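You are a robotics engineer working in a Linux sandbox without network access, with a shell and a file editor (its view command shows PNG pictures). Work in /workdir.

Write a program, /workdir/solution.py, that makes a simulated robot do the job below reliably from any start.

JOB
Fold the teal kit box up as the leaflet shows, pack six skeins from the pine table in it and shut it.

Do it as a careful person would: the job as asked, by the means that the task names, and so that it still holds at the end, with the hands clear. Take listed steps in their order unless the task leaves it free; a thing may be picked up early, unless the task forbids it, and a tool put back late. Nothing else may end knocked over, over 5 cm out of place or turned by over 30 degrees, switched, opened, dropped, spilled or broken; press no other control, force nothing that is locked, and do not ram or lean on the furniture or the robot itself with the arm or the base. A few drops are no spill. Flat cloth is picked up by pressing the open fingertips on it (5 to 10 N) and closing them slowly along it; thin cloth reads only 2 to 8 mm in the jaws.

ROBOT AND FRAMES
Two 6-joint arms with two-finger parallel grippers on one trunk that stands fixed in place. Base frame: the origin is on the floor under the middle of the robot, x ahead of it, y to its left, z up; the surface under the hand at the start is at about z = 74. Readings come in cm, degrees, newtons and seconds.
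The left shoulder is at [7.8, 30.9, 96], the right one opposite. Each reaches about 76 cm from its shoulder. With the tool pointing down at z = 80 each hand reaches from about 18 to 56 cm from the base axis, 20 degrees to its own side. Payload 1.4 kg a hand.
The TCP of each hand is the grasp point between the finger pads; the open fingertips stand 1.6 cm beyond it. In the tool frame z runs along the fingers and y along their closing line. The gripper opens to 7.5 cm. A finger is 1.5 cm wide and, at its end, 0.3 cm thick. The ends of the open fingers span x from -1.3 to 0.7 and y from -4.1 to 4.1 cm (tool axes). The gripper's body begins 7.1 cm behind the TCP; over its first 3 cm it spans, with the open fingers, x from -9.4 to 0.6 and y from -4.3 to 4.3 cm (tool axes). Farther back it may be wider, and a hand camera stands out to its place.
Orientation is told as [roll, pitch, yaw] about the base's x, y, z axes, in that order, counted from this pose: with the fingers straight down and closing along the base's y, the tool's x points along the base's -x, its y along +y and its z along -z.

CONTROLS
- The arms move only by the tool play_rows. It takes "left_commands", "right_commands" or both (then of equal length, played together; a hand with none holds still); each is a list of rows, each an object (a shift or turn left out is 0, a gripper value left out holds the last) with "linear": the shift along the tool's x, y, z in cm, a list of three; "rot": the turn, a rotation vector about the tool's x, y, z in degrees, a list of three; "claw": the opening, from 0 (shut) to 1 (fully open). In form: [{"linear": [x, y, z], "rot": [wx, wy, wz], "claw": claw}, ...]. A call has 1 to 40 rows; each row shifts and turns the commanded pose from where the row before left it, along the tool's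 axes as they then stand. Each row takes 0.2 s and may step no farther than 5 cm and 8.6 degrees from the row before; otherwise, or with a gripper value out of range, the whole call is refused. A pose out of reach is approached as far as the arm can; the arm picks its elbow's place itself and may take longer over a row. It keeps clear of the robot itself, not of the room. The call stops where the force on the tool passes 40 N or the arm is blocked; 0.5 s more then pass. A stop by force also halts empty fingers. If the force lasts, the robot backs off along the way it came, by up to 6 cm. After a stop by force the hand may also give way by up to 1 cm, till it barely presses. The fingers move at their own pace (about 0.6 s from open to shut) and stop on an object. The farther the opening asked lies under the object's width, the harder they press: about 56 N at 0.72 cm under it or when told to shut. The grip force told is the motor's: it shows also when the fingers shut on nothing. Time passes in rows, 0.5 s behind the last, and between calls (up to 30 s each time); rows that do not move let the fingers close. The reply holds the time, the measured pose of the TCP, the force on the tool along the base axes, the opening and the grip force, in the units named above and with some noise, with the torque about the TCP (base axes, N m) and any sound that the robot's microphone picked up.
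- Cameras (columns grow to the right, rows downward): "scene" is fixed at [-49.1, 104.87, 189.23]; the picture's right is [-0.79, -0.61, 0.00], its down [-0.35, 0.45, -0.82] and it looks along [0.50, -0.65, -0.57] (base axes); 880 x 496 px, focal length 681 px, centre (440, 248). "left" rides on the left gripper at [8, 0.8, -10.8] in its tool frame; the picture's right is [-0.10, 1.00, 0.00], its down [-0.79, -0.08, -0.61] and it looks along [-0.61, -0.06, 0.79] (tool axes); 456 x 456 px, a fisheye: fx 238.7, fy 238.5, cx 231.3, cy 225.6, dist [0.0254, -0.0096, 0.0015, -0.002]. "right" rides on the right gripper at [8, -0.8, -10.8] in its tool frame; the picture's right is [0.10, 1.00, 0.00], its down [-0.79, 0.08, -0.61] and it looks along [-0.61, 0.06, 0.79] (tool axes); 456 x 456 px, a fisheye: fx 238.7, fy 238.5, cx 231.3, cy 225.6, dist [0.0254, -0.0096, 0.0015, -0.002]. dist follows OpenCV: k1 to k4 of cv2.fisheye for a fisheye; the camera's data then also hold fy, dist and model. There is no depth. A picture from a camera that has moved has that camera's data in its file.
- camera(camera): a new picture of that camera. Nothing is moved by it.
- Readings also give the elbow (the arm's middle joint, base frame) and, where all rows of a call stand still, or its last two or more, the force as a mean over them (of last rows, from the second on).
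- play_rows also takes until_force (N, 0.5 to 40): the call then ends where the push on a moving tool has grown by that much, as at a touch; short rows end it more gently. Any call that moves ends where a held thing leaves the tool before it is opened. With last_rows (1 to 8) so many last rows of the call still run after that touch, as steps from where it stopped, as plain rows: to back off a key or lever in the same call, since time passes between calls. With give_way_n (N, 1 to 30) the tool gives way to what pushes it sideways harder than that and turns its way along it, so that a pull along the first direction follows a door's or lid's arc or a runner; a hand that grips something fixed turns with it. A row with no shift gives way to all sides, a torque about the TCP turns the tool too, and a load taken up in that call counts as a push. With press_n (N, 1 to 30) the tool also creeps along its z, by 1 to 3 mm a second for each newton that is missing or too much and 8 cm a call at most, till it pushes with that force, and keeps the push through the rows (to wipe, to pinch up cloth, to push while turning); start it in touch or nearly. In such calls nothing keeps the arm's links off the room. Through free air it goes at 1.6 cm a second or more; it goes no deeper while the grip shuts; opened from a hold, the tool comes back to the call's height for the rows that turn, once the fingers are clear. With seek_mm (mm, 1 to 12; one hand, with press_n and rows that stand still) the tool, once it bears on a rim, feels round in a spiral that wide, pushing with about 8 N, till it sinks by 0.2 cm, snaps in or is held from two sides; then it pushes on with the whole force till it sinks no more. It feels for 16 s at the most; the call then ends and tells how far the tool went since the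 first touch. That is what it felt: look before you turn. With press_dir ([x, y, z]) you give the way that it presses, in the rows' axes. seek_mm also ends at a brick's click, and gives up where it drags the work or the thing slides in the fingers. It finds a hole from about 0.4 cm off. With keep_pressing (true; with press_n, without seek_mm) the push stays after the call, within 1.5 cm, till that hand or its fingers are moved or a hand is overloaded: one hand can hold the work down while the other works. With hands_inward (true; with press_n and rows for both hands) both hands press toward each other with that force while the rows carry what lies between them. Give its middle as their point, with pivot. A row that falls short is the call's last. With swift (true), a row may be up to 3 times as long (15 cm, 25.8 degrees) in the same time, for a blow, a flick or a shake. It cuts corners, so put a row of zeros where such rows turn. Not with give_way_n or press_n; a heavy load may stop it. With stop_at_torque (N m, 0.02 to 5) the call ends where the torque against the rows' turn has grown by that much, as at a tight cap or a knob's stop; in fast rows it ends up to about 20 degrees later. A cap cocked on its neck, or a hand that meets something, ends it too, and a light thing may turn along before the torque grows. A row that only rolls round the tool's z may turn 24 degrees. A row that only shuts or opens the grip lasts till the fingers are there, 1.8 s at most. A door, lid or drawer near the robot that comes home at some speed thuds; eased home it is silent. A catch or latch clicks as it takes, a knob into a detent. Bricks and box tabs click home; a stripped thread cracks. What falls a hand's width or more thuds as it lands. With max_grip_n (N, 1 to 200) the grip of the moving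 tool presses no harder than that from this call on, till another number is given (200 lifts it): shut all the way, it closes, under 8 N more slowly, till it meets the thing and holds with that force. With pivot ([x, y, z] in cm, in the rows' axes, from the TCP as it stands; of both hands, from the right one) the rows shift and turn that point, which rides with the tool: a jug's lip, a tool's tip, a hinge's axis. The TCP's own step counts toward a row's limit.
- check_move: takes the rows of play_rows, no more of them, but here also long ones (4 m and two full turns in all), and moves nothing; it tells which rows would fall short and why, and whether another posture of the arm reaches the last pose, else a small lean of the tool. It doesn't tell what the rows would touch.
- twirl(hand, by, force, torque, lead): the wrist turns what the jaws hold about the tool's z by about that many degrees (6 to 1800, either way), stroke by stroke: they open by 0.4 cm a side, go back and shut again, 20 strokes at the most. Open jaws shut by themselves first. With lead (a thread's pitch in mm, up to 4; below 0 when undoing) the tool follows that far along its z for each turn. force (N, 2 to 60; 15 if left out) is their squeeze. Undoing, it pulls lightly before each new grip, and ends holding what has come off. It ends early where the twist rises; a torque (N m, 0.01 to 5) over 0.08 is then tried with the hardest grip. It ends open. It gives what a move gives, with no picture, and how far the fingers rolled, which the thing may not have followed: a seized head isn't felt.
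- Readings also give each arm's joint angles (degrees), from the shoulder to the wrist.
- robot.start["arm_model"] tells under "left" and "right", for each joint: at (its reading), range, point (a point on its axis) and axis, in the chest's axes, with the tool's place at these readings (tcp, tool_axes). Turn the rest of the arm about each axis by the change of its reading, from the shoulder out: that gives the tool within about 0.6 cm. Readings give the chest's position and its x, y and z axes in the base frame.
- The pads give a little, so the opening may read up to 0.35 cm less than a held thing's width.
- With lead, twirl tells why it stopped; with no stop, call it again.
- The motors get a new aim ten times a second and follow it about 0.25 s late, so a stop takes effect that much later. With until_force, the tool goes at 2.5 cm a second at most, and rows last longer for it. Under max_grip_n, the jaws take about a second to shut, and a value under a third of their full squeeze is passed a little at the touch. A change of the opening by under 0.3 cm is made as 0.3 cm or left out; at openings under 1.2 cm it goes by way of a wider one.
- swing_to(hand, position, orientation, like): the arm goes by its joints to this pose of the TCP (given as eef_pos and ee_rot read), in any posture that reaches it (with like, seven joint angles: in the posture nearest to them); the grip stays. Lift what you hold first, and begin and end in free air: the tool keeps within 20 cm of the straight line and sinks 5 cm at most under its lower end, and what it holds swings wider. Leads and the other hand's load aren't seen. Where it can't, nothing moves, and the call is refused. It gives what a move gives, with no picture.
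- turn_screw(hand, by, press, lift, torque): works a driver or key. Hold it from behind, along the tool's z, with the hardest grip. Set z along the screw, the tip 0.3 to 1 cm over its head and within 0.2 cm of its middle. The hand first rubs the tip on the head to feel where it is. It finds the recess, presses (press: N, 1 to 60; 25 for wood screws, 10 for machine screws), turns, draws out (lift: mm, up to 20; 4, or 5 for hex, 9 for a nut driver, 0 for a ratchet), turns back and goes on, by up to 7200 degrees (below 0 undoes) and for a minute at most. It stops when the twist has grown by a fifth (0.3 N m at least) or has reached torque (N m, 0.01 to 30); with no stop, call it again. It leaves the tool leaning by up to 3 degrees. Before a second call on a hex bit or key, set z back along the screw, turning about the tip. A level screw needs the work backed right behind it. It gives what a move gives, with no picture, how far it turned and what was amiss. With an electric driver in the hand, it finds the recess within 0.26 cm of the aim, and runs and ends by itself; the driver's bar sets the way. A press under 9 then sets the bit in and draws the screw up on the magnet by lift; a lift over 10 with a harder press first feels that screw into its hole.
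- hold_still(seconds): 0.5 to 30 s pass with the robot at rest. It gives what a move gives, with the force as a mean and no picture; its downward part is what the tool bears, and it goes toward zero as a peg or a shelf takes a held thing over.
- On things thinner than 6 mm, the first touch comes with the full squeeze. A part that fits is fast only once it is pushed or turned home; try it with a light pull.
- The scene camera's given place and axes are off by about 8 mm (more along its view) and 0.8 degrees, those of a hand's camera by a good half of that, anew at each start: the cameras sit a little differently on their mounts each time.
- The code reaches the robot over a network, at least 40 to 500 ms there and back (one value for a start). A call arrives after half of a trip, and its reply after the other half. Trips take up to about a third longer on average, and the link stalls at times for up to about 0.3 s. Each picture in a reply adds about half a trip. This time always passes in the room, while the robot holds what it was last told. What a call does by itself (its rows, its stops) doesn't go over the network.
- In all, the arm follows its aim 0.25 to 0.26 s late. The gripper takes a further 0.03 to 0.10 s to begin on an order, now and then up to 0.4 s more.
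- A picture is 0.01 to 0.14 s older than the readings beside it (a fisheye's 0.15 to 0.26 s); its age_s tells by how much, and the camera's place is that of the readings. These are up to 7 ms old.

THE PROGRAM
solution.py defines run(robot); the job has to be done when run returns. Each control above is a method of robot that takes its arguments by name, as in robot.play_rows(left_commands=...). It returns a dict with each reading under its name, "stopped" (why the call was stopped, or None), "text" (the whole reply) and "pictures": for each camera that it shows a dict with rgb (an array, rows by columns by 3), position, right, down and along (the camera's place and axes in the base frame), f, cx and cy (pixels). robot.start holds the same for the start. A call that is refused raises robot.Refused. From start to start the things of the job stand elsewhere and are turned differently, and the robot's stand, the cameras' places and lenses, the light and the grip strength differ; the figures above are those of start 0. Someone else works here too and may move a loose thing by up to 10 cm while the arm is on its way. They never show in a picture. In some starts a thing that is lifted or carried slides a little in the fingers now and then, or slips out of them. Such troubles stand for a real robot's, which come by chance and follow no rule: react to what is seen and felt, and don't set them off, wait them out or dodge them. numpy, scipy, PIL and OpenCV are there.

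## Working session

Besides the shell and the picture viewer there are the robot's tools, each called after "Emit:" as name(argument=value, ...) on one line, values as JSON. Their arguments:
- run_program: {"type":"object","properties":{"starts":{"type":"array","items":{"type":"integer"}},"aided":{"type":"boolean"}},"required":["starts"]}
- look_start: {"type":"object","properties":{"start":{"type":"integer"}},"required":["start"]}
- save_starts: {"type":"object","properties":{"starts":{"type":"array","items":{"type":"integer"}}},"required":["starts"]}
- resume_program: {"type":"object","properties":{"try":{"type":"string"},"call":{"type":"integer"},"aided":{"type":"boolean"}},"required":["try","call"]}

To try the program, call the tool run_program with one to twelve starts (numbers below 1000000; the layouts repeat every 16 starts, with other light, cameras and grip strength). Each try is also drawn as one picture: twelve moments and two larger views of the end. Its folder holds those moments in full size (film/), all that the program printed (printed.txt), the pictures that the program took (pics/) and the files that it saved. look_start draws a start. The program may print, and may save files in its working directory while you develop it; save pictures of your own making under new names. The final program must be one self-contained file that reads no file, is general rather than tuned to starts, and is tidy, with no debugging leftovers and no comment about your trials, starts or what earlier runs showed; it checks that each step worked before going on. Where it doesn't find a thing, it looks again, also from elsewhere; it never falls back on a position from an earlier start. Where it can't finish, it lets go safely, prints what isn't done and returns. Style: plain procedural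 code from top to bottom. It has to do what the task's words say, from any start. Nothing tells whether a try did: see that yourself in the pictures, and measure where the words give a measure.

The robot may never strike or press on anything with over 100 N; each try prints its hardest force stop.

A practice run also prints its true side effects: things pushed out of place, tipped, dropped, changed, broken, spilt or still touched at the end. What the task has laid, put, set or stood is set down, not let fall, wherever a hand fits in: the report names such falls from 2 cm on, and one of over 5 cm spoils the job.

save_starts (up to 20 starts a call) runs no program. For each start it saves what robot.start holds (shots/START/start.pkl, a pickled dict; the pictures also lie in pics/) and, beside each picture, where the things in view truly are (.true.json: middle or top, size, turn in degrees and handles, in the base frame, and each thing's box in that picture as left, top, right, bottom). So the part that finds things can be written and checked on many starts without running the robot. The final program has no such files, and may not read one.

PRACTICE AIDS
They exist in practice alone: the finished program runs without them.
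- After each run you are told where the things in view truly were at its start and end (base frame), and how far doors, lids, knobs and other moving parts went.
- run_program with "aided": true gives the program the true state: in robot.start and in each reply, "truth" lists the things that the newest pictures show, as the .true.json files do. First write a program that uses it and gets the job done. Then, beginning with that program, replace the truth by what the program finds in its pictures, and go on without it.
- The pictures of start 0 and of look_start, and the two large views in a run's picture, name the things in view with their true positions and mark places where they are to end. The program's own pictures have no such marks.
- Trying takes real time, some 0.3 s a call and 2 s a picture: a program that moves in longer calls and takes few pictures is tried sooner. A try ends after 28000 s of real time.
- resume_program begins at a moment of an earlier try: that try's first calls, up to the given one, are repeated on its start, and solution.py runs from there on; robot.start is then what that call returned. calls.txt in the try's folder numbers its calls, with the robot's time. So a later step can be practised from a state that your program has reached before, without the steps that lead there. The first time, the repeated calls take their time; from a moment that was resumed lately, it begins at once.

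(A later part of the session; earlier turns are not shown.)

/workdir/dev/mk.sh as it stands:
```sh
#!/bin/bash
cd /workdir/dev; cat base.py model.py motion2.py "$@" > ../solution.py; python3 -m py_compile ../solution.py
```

View /workdir/tmp/v.png

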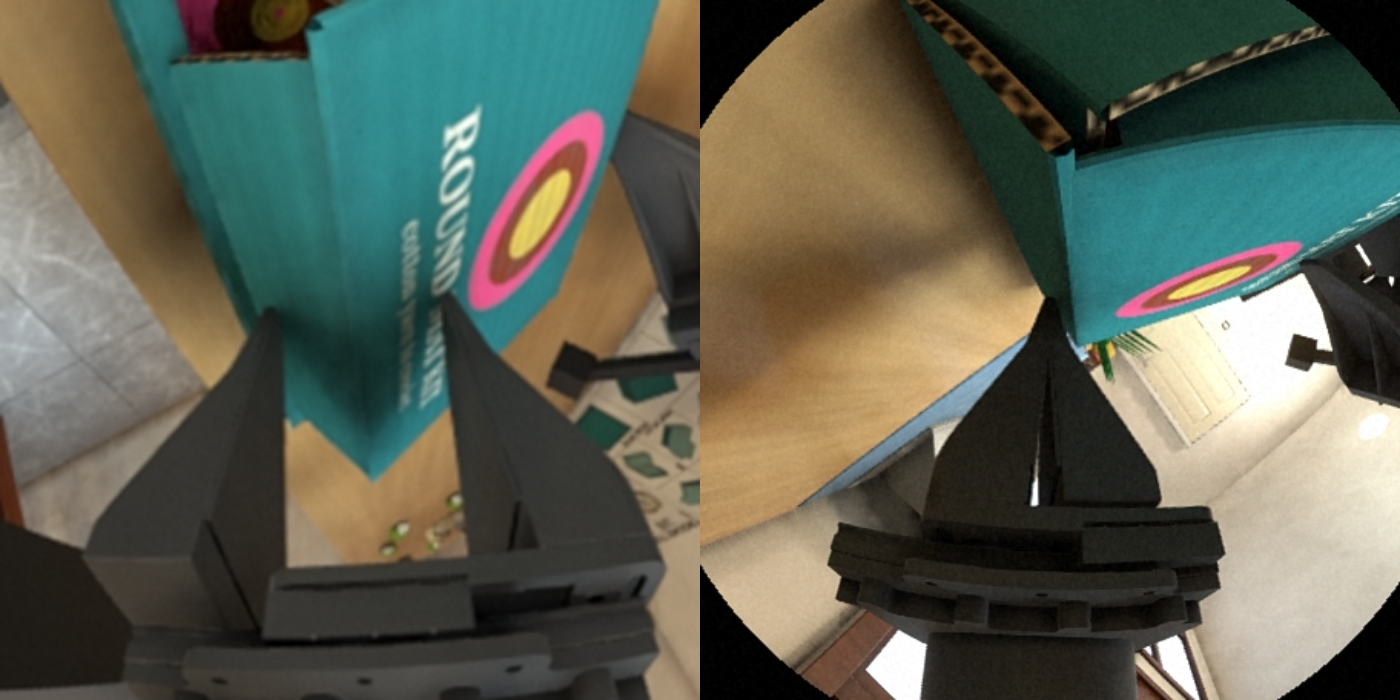

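```bash
cd /workdir; cmp solution.py final/v1.py && echo same; wc -l solution.py; ls; ls tmp | head -50; cat dev/sheet.py
```

```text
same
1784 solution.py
__pycache__
dev
exp.sh
final
mk.sh
pics
runs
shots
solution.py
src
src_082
src_091
start0
tmp
x
c1.py
cal.pkl
cast.py
cast2.py
cast3.py
cast4.py
cast5.py
d1.py
d2.py
ends.png
f.png
flat.pkl
leaf.png
m.py
m3.py
maps.pkl
mask.py
r1.py
r2.py
sc0.png
sc1.png
sc2.png
sc3.png
sheet.png
v.png
w.png
import sys,glob,cv2,numpy as np
run=sys.argv[1]; tiles=[]
for d in sorted(glob.glob(f'runs/{run}_start*')):
    pics=sorted(glob.glob(d+'/pics/*.png'),key=lambda p:int(p.split('/')[-1].split('_')[0]))
    a=cv2.resize(cv2.imread(pics[-3]),(300,300)); b=cv2.resize(cv2.imread(pics[-1]),(300,300))
    t=np.hstack([a,b]); cv2.putText(t,d.split('start')[1],(4,20),0,.7,(255,255,255),2); tiles.append(t)
while len(tiles)%3: tiles.append(tiles[0]*0)
cv2.imwrite('tmp/sheet.png',np.vstack([np.hstack(tiles[i:i+3]) for i in range(0,len(tiles),3)]))
tiles=[]
for d in sorted(glob.glob(f'runs/{run}_start*')):
    t=cv2.resize(cv2.imread(sorted(glob.glob(d+'/film/11_*.png'))[0]),(560,316)); cv2.putText(t,d.split('start')[1],(4,300),0,.7,(255,255,255),2); tiles.append(t)
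while len(tiles)%3: tiles.append(tiles[0]*0)
cv2.imwrite('tmp/ends.png',np.vstack([np.hstack(tiles[i:i+3]) for i in range(0,len(tiles),3)]))
```

View /workdir/tmp/sheet.png

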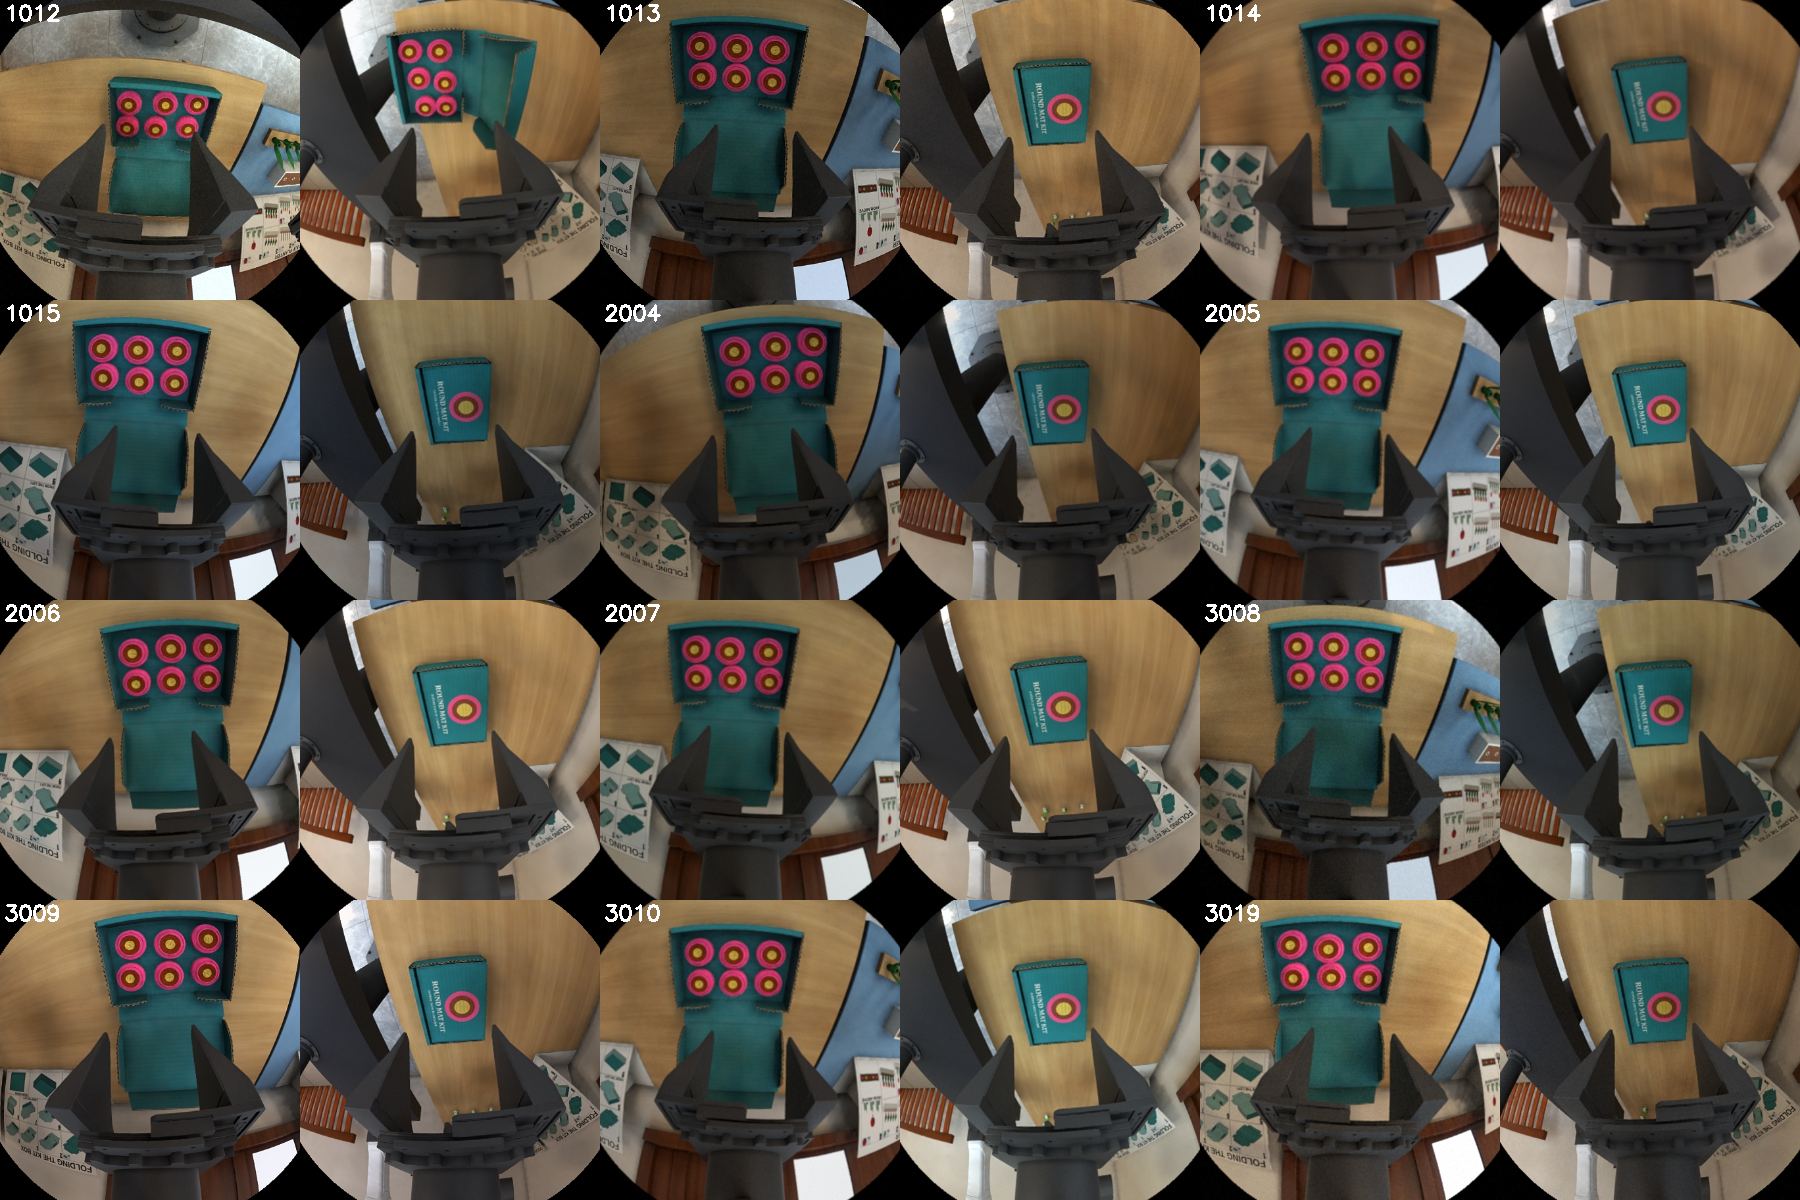

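View /workdir/tmp/ends.png

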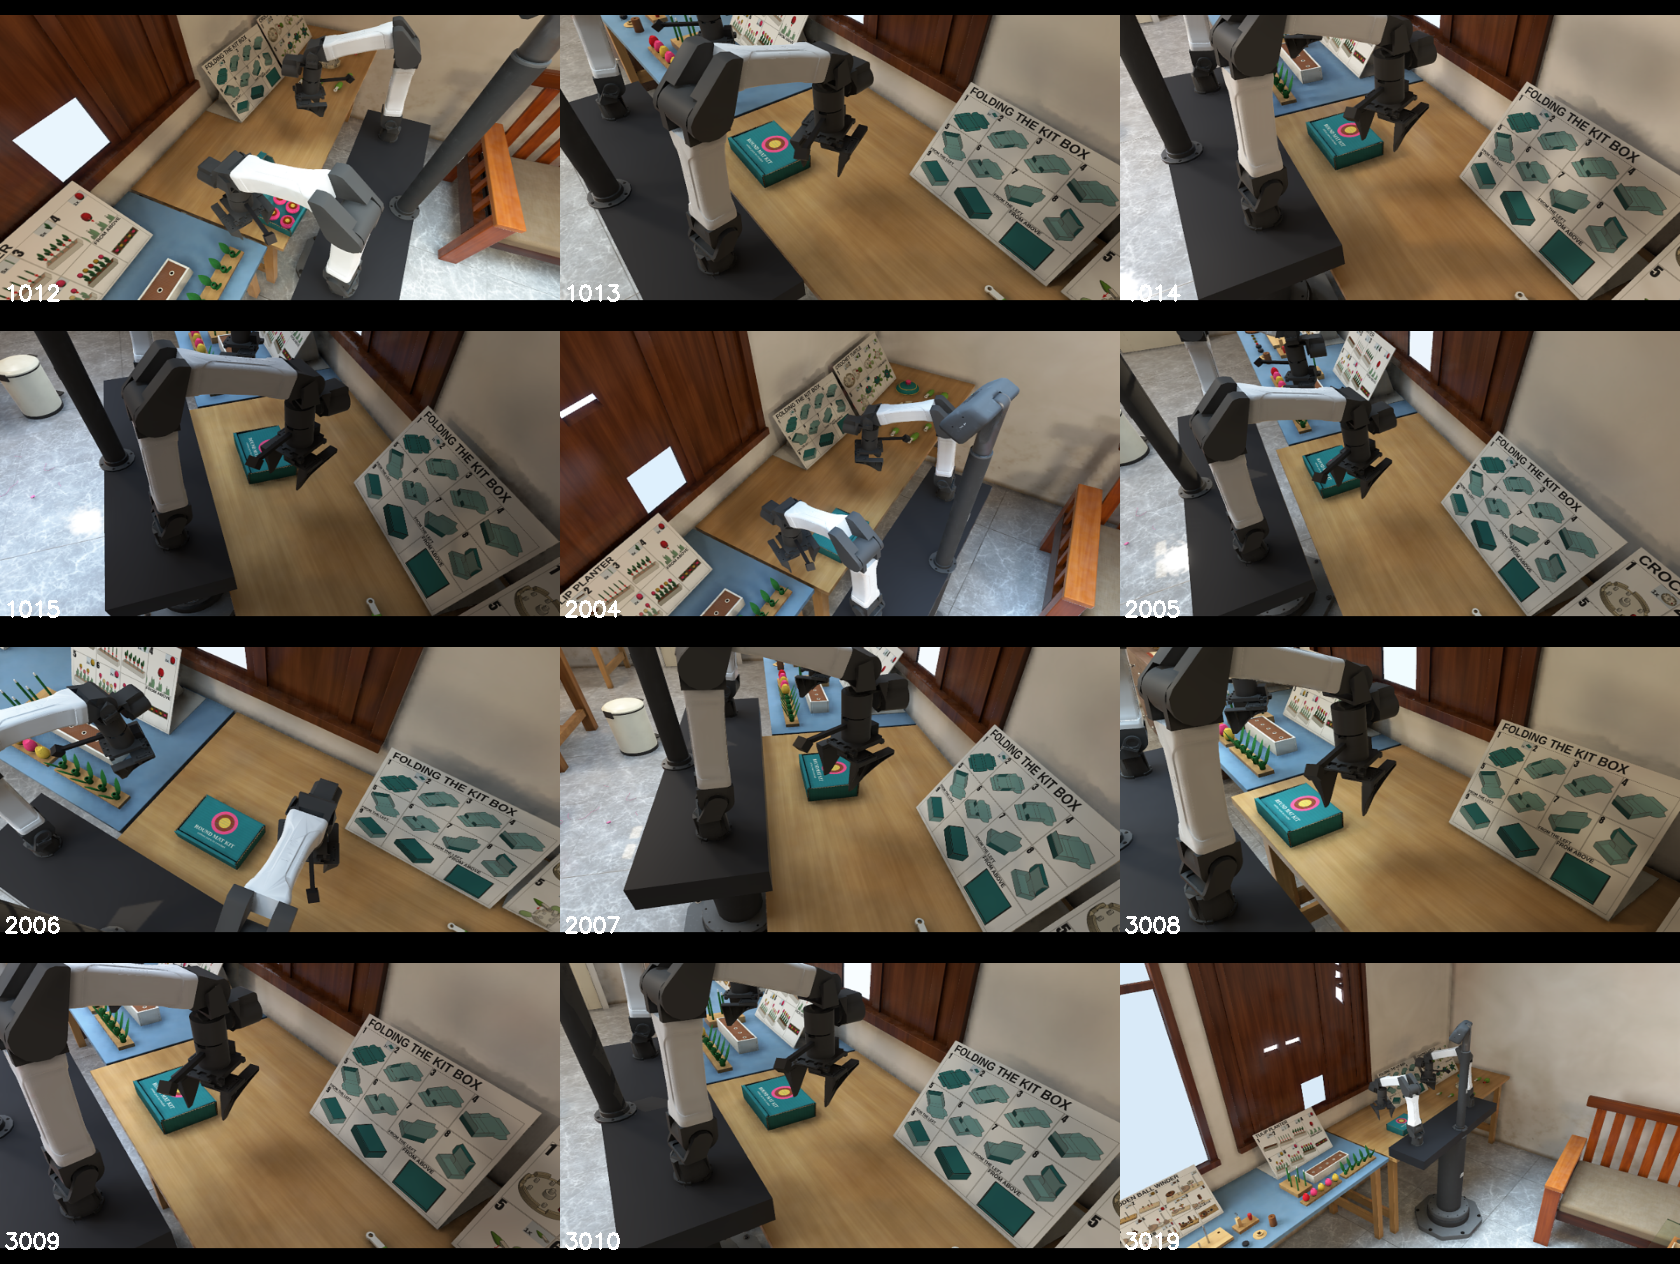

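```bash
cd /workdir; ls src dev; wc -l src/*; cat src/k_shut.py
```

```text
dev:
L.sh
base.py
calfit.py
coll.py
dry.py
dry2.py
e0.py
e1.py
e10.py
e11.py
e12.py
e2.py
e3.py
e4.py
e5.py
e6.py
e7.py
e8.py
e9.py
edges.py
f1.py
f2.py
f3.py
f4.py
f5.py
f6.py
fitflat.py
geo.py
kfit.py
last.sh
log.txt
marks.sh
mk.sh
model.py
motion0.py
motion1.py
motion2.py
plan.py
prof.py
relook.py
sheet.py
shots.pkl
show.py
state_front.pkl
state_half.pkl
state_rolled.pkl
sum.sh
tips.py
v.sh
view.py

src:
a_geometry.py
b_card.py
c_vision.py
d_motion.py
dev.py
e_seeing.py
f_space.py
g_walls.py
h_front.py
i_back.py
j_pack.py
k_shut.py
t_cal.py
t_cal2.py
t_cal3.py
t_cal4.py
t_cal5.py
t_flat.py
t_map.py
t_map2.py
z_run.py
   141 src/a_geometry.py
   107 src/b_card.py
   191 src/c_vision.py
   197 src/d_motion.py
   130 src/dev.py
   206 src/e_seeing.py
   222 src/f_space.py
   116 src/g_walls.py
   143 src/h_front.py
   189 src/i_back.py
    91 src/j_pack.py
   130 src/k_shut.py
    39 src/t_cal.py
    32 src/t_cal2.py
    45 src/t_cal3.py
    11 src/t_cal4.py
    43 src/t_cal5.py
    24 src/t_flat.py
    12 src/t_map.py
    28 src/t_map2.py
    51 src/z_run.py
  2148 total


# ------------------------------------------------------------------ shutting the lid

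BACK = 89       # a lid that is pushed forward first stands the back wall up, and only then bends at its own crease
TUCKED = 105    # the flap's angle that takes its edge past the inner wall


def at_corner(s, slope, flap, behind, radius, onward=0., down=1., gap=None, tilt=None, spin=0.):
    """The waypoint with one fingertip on the lid, `behind` the flap's crease, and the other on the flap, `radius` beyond it.

    slope is the lid's angle from where it lay flat; the fingers press with `onward` toward its own crease and `down` on its face.
    """
    back = min(BACK, slope - 5)
    frames = panel_frames({'back': back, 'lid': slope - back, 'flap': flap})
    far, near = apply(frames[INDEX['lid']], [24.4 - behind, .5, -.15]), apply(frames[INDEX['flap']], [24.4 + radius, .5, -.05])
    tilt = np.degrees(np.arctan2(far[2] - near[2], far[0] - near[0])) if tilt is None else tilt
    push = frames[INDEX['lid'], :3, :3] @ [-onward, 0, down]
    return waypoint(s, rot(-Y * tilt) @ stance(-90, 25, spin), far, np.linalg.norm(far - near) if gap is None else gap, 1, push)


def over_lid(s, x, z, lean, down=0.):
    return waypoint(s, rot(-Y * lean) @ stance(-90, 25), [x, .5, z], OPEN, 1, -down * Z)


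def behind_box(s, off=0., onward=0., y=-1.2):
    """The waypoint with shut fingertips on the back wall, or this far off it."""
    return waypoint(s, stance(-115, 54, 51), [7.4 + off, y, 3.7], 0, 0, -onward * X)


def confirm_way(s):
    """A hand that the lid holds up or pushes aside ends the try."""
    x, _, z = S.box[:3, :3].T @ (true_pose(s) @ TIP - S.hand[s].goal.pose)[:3, 3]
    if abs(x) > 2.2 or z > 1:
        raise Mishap('the lid does not follow the hand')


def take_corner(s):
    """Push the lid forward with one finger, and bring the other one down on the flap."""
    x, _, z = apply(panel_frames(S.angles)[INDEX['lid']], [24.4, 0, 0]) + 1.4 * X
    now, flap = S.angles['back'] + S.angles.get('lid', 0), S.angles['flap'] + 3
    if now < 80:
        travel(s, over_lid(s, x - 3, z + 9, 15))
        go(s, over_lid(s, x, z + 5, 15), over_lid(s, x + .3, z - 1.8, 10))
        go(s, *[at_corner(s, slope, flap, behind, 2.4, 0, 1, OPEN, tilt)
                for slope, behind, tilt in ((now + 6, 2.2, 8), (max(70, now + 8), 1.8, 0), (90, 1.4, -10))], speed=10)
    else:
        travel(s, over_lid(s, x, z + 6, -12))
        go(s, over_lid(s, x, z - 1, -15), speed=8)
    go(s, at_corner(s, 115, flap, .9, 2.4, 0, 1, OPEN, -20, 30), speed=10)
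    go(s, at_corner(s, 115, flap, .9, 2.4, 0, 1, 3.4, -20, 30), speed=2.5)
    go(s, at_corner(s, 115, flap, .9, 2.4, 0, 1, 3.1, -20), speed=5)
    confirm_way(s)
    go(s, at_corner(s, 115, flap + 8, 1.2, 2.1, 1), at_corner(s, 115, 85, 2, 2.7, 3, .3), at_corner(s, 115, 96, 2.8, 2.6, 4.3, .3), speed=4)


def get_behind(s):
    """Let go of the front wall and go round the box to its back, with the wrist kept clear of what stands farther off."""
    go(s, at_front_wall(s, 0, 0), at_front_wall(s, 0, 2), at_front_wall(s, 0, 2), at_front_wall(s, 2.5, 2), speed=8)
    go(s, waypoint(s, stance(-90, 45), [-4, 15, 8], 2), waypoint(s, stance(-70, 45, 10), [11, 13, 7]),
       waypoint(s, stance(-85, 50, 30), [11, 3, 5]), behind_box(s, 1.6, 0, -.5), speed=12)
    go(s, behind_box(s, 0, 1), speed=4)


def press_lid(s):
    """Press the lid down level with one fingertip, and give its creases time to set."""
    for down in range(2, 11, 2):
        go(s, over_lid(s, -1.8, 5.1, -10, down), speed=3)
        if fingertip(s)[2] < 5.25:
            break
    wait(7)
    go(s, over_lid(s, -1.8, 6, -10), speed=3)


def flap_angle(s):
    """How far the flap is bent, reckoned from the fingertips on the lid and the flap, and from those on the back wall."""
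    near, far = apply(inv(S.box) @ true_pose(s) @ TIP, np.outer([-s, s], Y * opening(s) / 2)) @ [1, 0, 1j]
    root = fingertip(-s)[0] - .45 + 4.8j
    along = np.exp(1j * (np.angle(far - root) + .3 / abs(far - root)))
    return np.angle((near - root) / along - 12.8, deg=True)


def tuck_flap(s):
    """Lower the lid while the push on the flap is trimmed to keep it bent, till the flap's edge is behind the inner wall."""
    def lower(slope, flap, onward, down=.7, radius=2.3, gap=None, tilt=None):
        move({s: [at_corner(s, slope, flap, 3.7, radius, onward, down, gap, tilt)], -s: [behind_box(-s, 0, .8 * onward)]}, speed=5)
        confirm_way(s)

    onward = 4
    lower(128, 90, onward)
    for _ in range(3):
        for slope in (138, 146, 151, 155, 158):
            lower(slope, TUCKED, onward)
            onward += np.clip((TUCKED - flap_angle(s)) / 15, -1.5, .8)
        lower(167, TUCKED, onward, 1.5)
        if fingertip(s)[2] < 7.5:
            lower(167, 90, 1, 2.5)
            return lower(168, 85, 0, 3, 1, 5.2, -10)     # takes the near fingertip away
        onward += 1
    raise Mishap('the flap does not go in')


def close_lid(s):
    """One hand bends the flap in while it lowers the lid. The other holds the box, first by its front and then from behind."""
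    pull_box(S.place)
    hold_front(-s)
    take_corner(s)
    get_behind(-s)
    tuck_flap(s)
    press_lid(s)
    go(-s, behind_box(-s, 2, 0, -.5), waypoint(-s, stance(-85, 50, 30), [11, 3, 6]), waypoint(-s, stance(-70, 45, 10), [10, 13, 10]))
    home(-s)
    let_go(s, 19)


def shut():
    def close():
        if S.angles['back'] + S.angles.get('lid', 0) < 150:
            return close_lid(1)
        travel(1, over_lid(1, -1.8, 13, -10))
        press_lid(1)
        let_go(1, 19)

    def check():
        wait(10)
        inspect(1, ['back', 'lid'], [dict(back=88, lid=91, flap=88), dict(back=51, lid=50, flap=58), dict(back=48, lid=15, flap=54)])
        home(1)
        return S.angles['back'] > 76 and S.angles['back'] + S.angles['lid'] > 174

    work('the lid is not shut', close, check, 5)
```

```bash
cd /workdir; cat mk.sh
```

```text
#!/bin/bash
# mk.sh [dev [UNTIL]] : build solution.py from src
cd /workdir; cat src/[a-z]_*.py > /tmp/all.py 2>/dev/null
cat $(ls src/[a-su-z]_*.py) > solution.py
if [ "$1" = dev ]; then cat src/dev.py >> solution.py; echo "UNTIL = '$2'" >> solution.py; fi
python3 -m py_compile solution.py && wc -l solution.py
```

```bash
cd /workdir; cat src/dev.py; cat dev/L.sh dev/marks.sh; ls runs | tail -40; ls runs/093_start1012; sed -n 880,905p runs/093_start1012/calls.txt | cut -c1-250
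```

```text
# ================================================================== DEV ONLY
import pickle, sys, glob, traceback
DEV = SimpleNamespace(calls=0, shots=[], ang={}, box=None, skeins=[], quiet=0, seen={}, n=0, track=[])
NAMES = {'front wall': 'front', 'wall top': 'rim', 'inner wall': 'inner', 'back wall': 'back', 'lid': 'lid', 'lid flap': 'flap'}
for _s in HAND:
    NAMES.update({HAND[_s] + ' side': ('side', _s), HAND[_s] + ' front ear': ('front ear', _s), HAND[_s] + ' back ear': ('back ear', _s), HAND[_s] + ' lid wing': ('wing', _s)})
def short(n): return n if isinstance(n, str) else {'side': 's', 'front ear': 'fe', 'back ear': 'be', 'wing': 'w'}[n[0]] + 'RL'[n[1] > 0]
def fmt(v, d=1): return ','.join(f'{x:.{d}f}' for x in np.ravel(v))
def log(*a):
    with open('log.txt', 'a') as f: print(*a, file=f)
def truth(r):
    DEV.seen = {}
    for t in r.get('truth', []):
        if t['name'] == 'teal kit box': DEV.box = t['centre'] + [t['yaw'] + 90, t['tilt']]
        elif t['name'][13:] in NAMES: DEV.seen[NAMES[t['name'][13:]]] = t['now']
    sk = [t['centre'] + [t['tilt']] for t in r.get('truth', []) if t['name'] == 'skein']
    DEV.skeins = sk
    for t in r.get('truth', []):
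        for n, d in (('lid', 11.1), ('lid flap', 19.4)):
            if t['name'] == 'teal kit box ' + n and 'back' not in DEV.seen and DEV.box and DEV.box[4] < 3:
                p = apply(inv(on_table(DEV.box[0], DEV.box[1], DEV.box[3])), t['centre'])
                c = apply(panel_frames({**DEV.ang, **DEV.seen, 'back': 0})[INDEX[NAMES[n]]], [6.9 + d, 0, .125])
                DEV.seen['back'] = np.degrees(np.angle(complex(p[0] - 6.9, p[2] - .125) / complex(c[0] - 6.9, c[2] - .125)))
    DEV.changed = {n: a for n, a in DEV.seen.items() if abs(a - DEV.ang.get(n, 0)) > .7}
    DEV.ang.update(DEV.changed)
def felt(s):
    h = S.hand[s]; q = joints_for(s, read_pose(S.reply, s)); give = joints_for(s, h.sent) - q - SAG
    T, pts, axs = chain(s, q); J = np.cross(axs, apply(T @ TIP, Y * h.goal.side) - pts) / 100
    return S.box[:3, :3].T @ np.linalg.lstsq(np.degrees(J / STIFF[:, None]) / DRAG[:, None], give / DRAG - np.clip(h.way, -1, 1) * .7, rcond=None)[0] * [1, s, 1]
def where():
    st = [f for f in traceback.extract_stack()[:-1] if f.name not in ('call', 'play', 'move', 'go', 'w_call', 'w_play', 'picture', 'w_picture', '<lambda>', 'w_look', 'where', '<listcomp>', '<dictcomp>')]
    return '<'.join(f'{f.name}:{f.lineno}' if i < 1 or st[-1].name in ('travel', 'rise', 'wait', 'grip', 'settle') else f.name for i, f in enumerate(st[::-1][:2]))
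def state(hands):
    out = []
    for s in hands:
        h = S.hand[s]; e = S.box[:3, :3].T @ (true_pose(s) @ TIP - h.goal.pose)[:3, 3] * [1, s, 1]
        out.append(f'{"RL"[s > 0]} {fmt(fingertip(s), 2)} e{fmt(e)} F{fmt(felt(s), 0)} o{opening(s):.1f}')
    return ' '.join(out)
def tstate():
    b = DEV.box and fmt(DEV.box)
    out = ('' if b == getattr(DEV, 'lastbox', 0) else f'box {b} ') + ' '.join(f'{short(n)}={a:.0f}' for n, a in DEV.changed.items())
    DEV.lastbox = b
    return out
_call = call
def w_call(control, **a):
    r = _call(control, **a); DEV.calls += 1; truth(r)
    extra = [l for l in r['text'].split('\n') if l and not l.startswith(('time', 'left_', 'right_', 'chest', 'left joints', 'right joints', 'stops so'))]
    if control == 'swing_to': pass
    elif control != 'camera':
        hands = [s for s in HAND if HAND[s] + '_commands' in a] or [s for s in HAND if S.hand[s].goal.pose[2, 3] < 89] or HAND
        log(DEV.calls, where(), state(hands), '|', tstate())
        for s in hands: h = S.hand[s]; DEV.track.append(dict(s=s, at=where(), want=h.joints.copy(), got=true_joints(s), read=joints_for(s, read_pose(r, s)), sent=joints_for(s, h.sent), way=h.way.copy(), push=h.goal.push, stop=r['stopped']))
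    elif DEV.changed: log(DEV.calls, 'camera |', tstate())
    if extra: log('   TEXT', extra)
    return r
call = w_call
def photo(s):
    r = S.robot.camera(camera=HAND[s]); DEV.calls += 1; truth(r); DEV.pic = r['pictures'][HAND[s]]
    if DEV.changed: log(DEV.calls, 'camera |', tstate())
    return DEV.pic
_picture = picture
def w_picture(s):
    view, camera = _picture(s)
    DEV.shots.append(dict(s=s, call=DEV.calls, at=where(), pic=DEV.pic, camera=camera, box=S.box, angles=dict(S.angles), tbox=DEV.box, ang={**DEV.ang, **DEV.seen}, skeins=DEV.skeins))
    return view, camera
picture = w_picture
_look = look
def w_look(s, free=(), *a):
    ok = _look(s, free, *a); DEV.shots[-1].update(after=S.box, angles_after=dict(S.angles), free=free)
    log(f'   LOOK#{len(DEV.shots) - 1}', 'RL'[s > 0], where(), ok, fmt([*S.box[:2, 3], heading_of(S.box)]), 'true', DEV.box and fmt(DEV.box),
        *[f'{short(n)}={S.angles.get(n, 0):.1f}({DEV.seen.get(n, DEV.ang.get(n, 0)):.1f}{"" if n in DEV.seen else "?"})' for n in free], f'fit {DEV.fit.matched}/{DEV.fit.share:.2f}/{DEV.fit.astray:.2f}/{DEV.fit.spread[:2].max():.2f}')
    return ok
look = w_look
_fit_card = fit_card
def fit_card(*a, **k):
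    DEV.fit = _fit_card(*a, **k); return DEV.fit
_back_off = back_off
def back_off():
    log('   BACKOFF', repr(sys.exc_info()[1])); _back_off()
_find_skeins = find_skeins
def find_skeins(n):
    f = _find_skeins(n); log('   SKEINS', *[fmt(p[:2]) for p in f]); return f
_packed = packed_skeins
def packed_skeins(s):
    f = _packed(s); log('   INSIDE', *[fmt(p) for p in f], 'true', *[fmt(np.r_[apply(inv(on_table(DEV.box[0], DEV.box[1], DEV.box[3])), p[:3]) - Z * 1.35, p[3]]) for p in DEV.skeins if DEV.box and in_box(apply(inv(S.box), p[:3]))]); return f
_best = best_grasp
def best_grasp(s, place, others):
    g = _best(s, place, others); log('   GRASP', fmt(place), fmt(g)); return g
_fit_hands = fit_hands
def fit_hands(sights, touches):
    before = [fmt((frame(p=S.hand[s].shift) @ chain(s, q + S.hand[s].offset)[0] @ TIP)[2, 3] - TABLE, 2) for s in HAND for q in touches[s]]
    w = _fit_hands(sights, touches); log('   CAL', [len(v) for v in sights.values()], before, f'{w:.2f}', fmt([*S.box[:2, 3], heading_of(S.box)]), *[fmt(np.r_[h.offset, h.shift]) for h in S.hand.values()]); return w
_joints_at = joints_at
def joints_at(s, pose):
    q = _joints_at(s, pose); D = inv(frame(p=S.hand[s].shift) @ chain(s, q)[0] @ TIP) @ pose
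    if sys._getframe(1).f_code.co_name == 'command_for' and (np.linalg.norm(D[:3, 3]) > .2 or np.linalg.norm(rotvec(D[:3, :3])) > 3) and DEV.n != DEV.calls:
        DEV.n = DEV.calls; log('   LIMIT', 'RL'[s > 0], fmt(q - S.hand[s].offset, 0), fmt([np.linalg.norm(D[:3, 3]), np.linalg.norm(rotvec(D[:3, :3]))]))
    return q
def plain(v):
    return v
def mark(tag):
    log('MARK', tag, 'call', DEV.calls, 'time', S.reply['time'], '|', ' '.join(f'{short(n)}={a:.0f}' for n, a in DEV.ang.items() if abs(a) > .7))
    pickle.dump((tag, {k: v for k, v in vars(S).items() if k != 'robot'} | {'reply': {k: v for k, v in S.reply.items() if k != 'pictures'}},
                 {k: v for k, v in vars(DEV).items() if k not in ('shots', 'fit', 'pic', 'track')}), open(f'state_{tag}.pkl', 'wb'))
def run(robot):
    steps = [f for f, _ in STEPS]; names = [f.__name__ for f in steps]; first = 0
    if robot.start['time'] > 0:
        r = robot.start
        for f in sorted(glob.glob('/workdir/runs/*/state_*.pkl'))[::-1]:
            try: d = pickle.load(open(f, 'rb'))
            except Exception: continue
            if isinstance(d, tuple) and abs(d[1]['reply']['time'] - r['time']) < 1.5 and all(np.allclose(d[1]['reply'][h + '_eef_pos'], r[h + '_eef_pos'], atol=.05) for h in HAND.values()):
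                vars(S).update(d[1]); vars(DEV).update(d[2]); S.robot = robot; log('resumed', f); first = names.index(d[0].replace('failed_', '')) + ('failed' not in d[0])
                if 'failed' in d[0]:
                    S.angles.update(DEV.ang); S.box = on_table(DEV.box[0], DEV.box[1], DEV.box[3])
                    for s in HAND: rise(s, 22); home(s)
                break
        else: return log('NO STATE')
    else:
        begin(robot); truth(robot.start)
    try:
        for f in steps[first:first + 1 if UNTIL == 'one' else names.index(UNTIL) + 1 if UNTIL else None]:
            f(); mark(f.__name__)
        log('FINISHED')
    except (GiveUp, Mishap, robot.Refused) as e:
        log('GAVE UP', repr(e)); print('GAVE UP', repr(e)); mark('failed_' + f.__name__)
    finally:
        pickle.dump(DEV.shots, open('shots.pkl', 'wb')); pickle.dump(DEV.track, open('track.pkl', 'wb'))
#!/bin/bash
# L.sh RUNDIR [from-regex] : compact log (drops travel/home lines without changes)
cat /workdir/runs/$1*/log.txt | sed -n "/${2:-.}/,\$p" | grep -vE '^[0-9]+ (travel|rise|wait)[^|]*\| *$' | sed -E 's/ e-?[0-9.]+,-?[0-9.]+,-?[0-9.]+//g; s/<(work|check|fold|slide|with_front_held)//' | cut -c1-${3:-170}
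#!/bin/bash
for d in /workdir/runs/$1*; do echo -n "$(basename $d) "; grep MARK $d/log.txt | awk '{printf "%s:%d ", substr($2,1,1) substr($2,length($2)-4), $4-p; p=$4}'; echo; done
088_start49
089_start53
090_start60
090_start61
090_start62
090_start63
090_start64
090_start65
090_start66
090_start67
090_start68
090_start69
090_start70
090_start71
091_start65
092_start1000
092_start1001
092_start1002
092_start1003
092_start1004
092_start1005
092_start1006
092_start1007
092_start1008
092_start1009
092_start1010
092_start1011
093_start1012
093_start1013
093_start1014
093_start1015
093_start2004
093_start2005
093_start2006
093_start2007
093_start3008
093_start3009
093_start3010
093_start3019
094_start1012
calls.txt
film
film.png
pics
printed.txt
solution.py
880 1464.8 s play_rows
881 1465.6 s play_rows
882 1468.8 s play_rows
883 1470.4 s play_rows
884 1472.8 s play_rows
885 1474.4 s play_rows
886 1476.0 s play_rows
887 1478.4 s play_rows
888 1480.2 s play_rows
889 1482.0 s play_rows
890 1486.7 s play_rows
891 1488.0 s play_rows
892 1489.2 s play_rows
893 1490.6 s play_rows
894 1491.8 s play_rows
895 1492.8 s play_rows
896 1493.8 s play_rows
897 1494.7 s play_rows
898 1495.9 s play_rows
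899 1497.4 s play_rows
900 1498.4 s play_rows
901 1500.7 s play_rows
902 1501.7 s play_rows
903 1504.9 s play_rows
904 1505.7 s swing_to
905 1507.5 s play_rows
```

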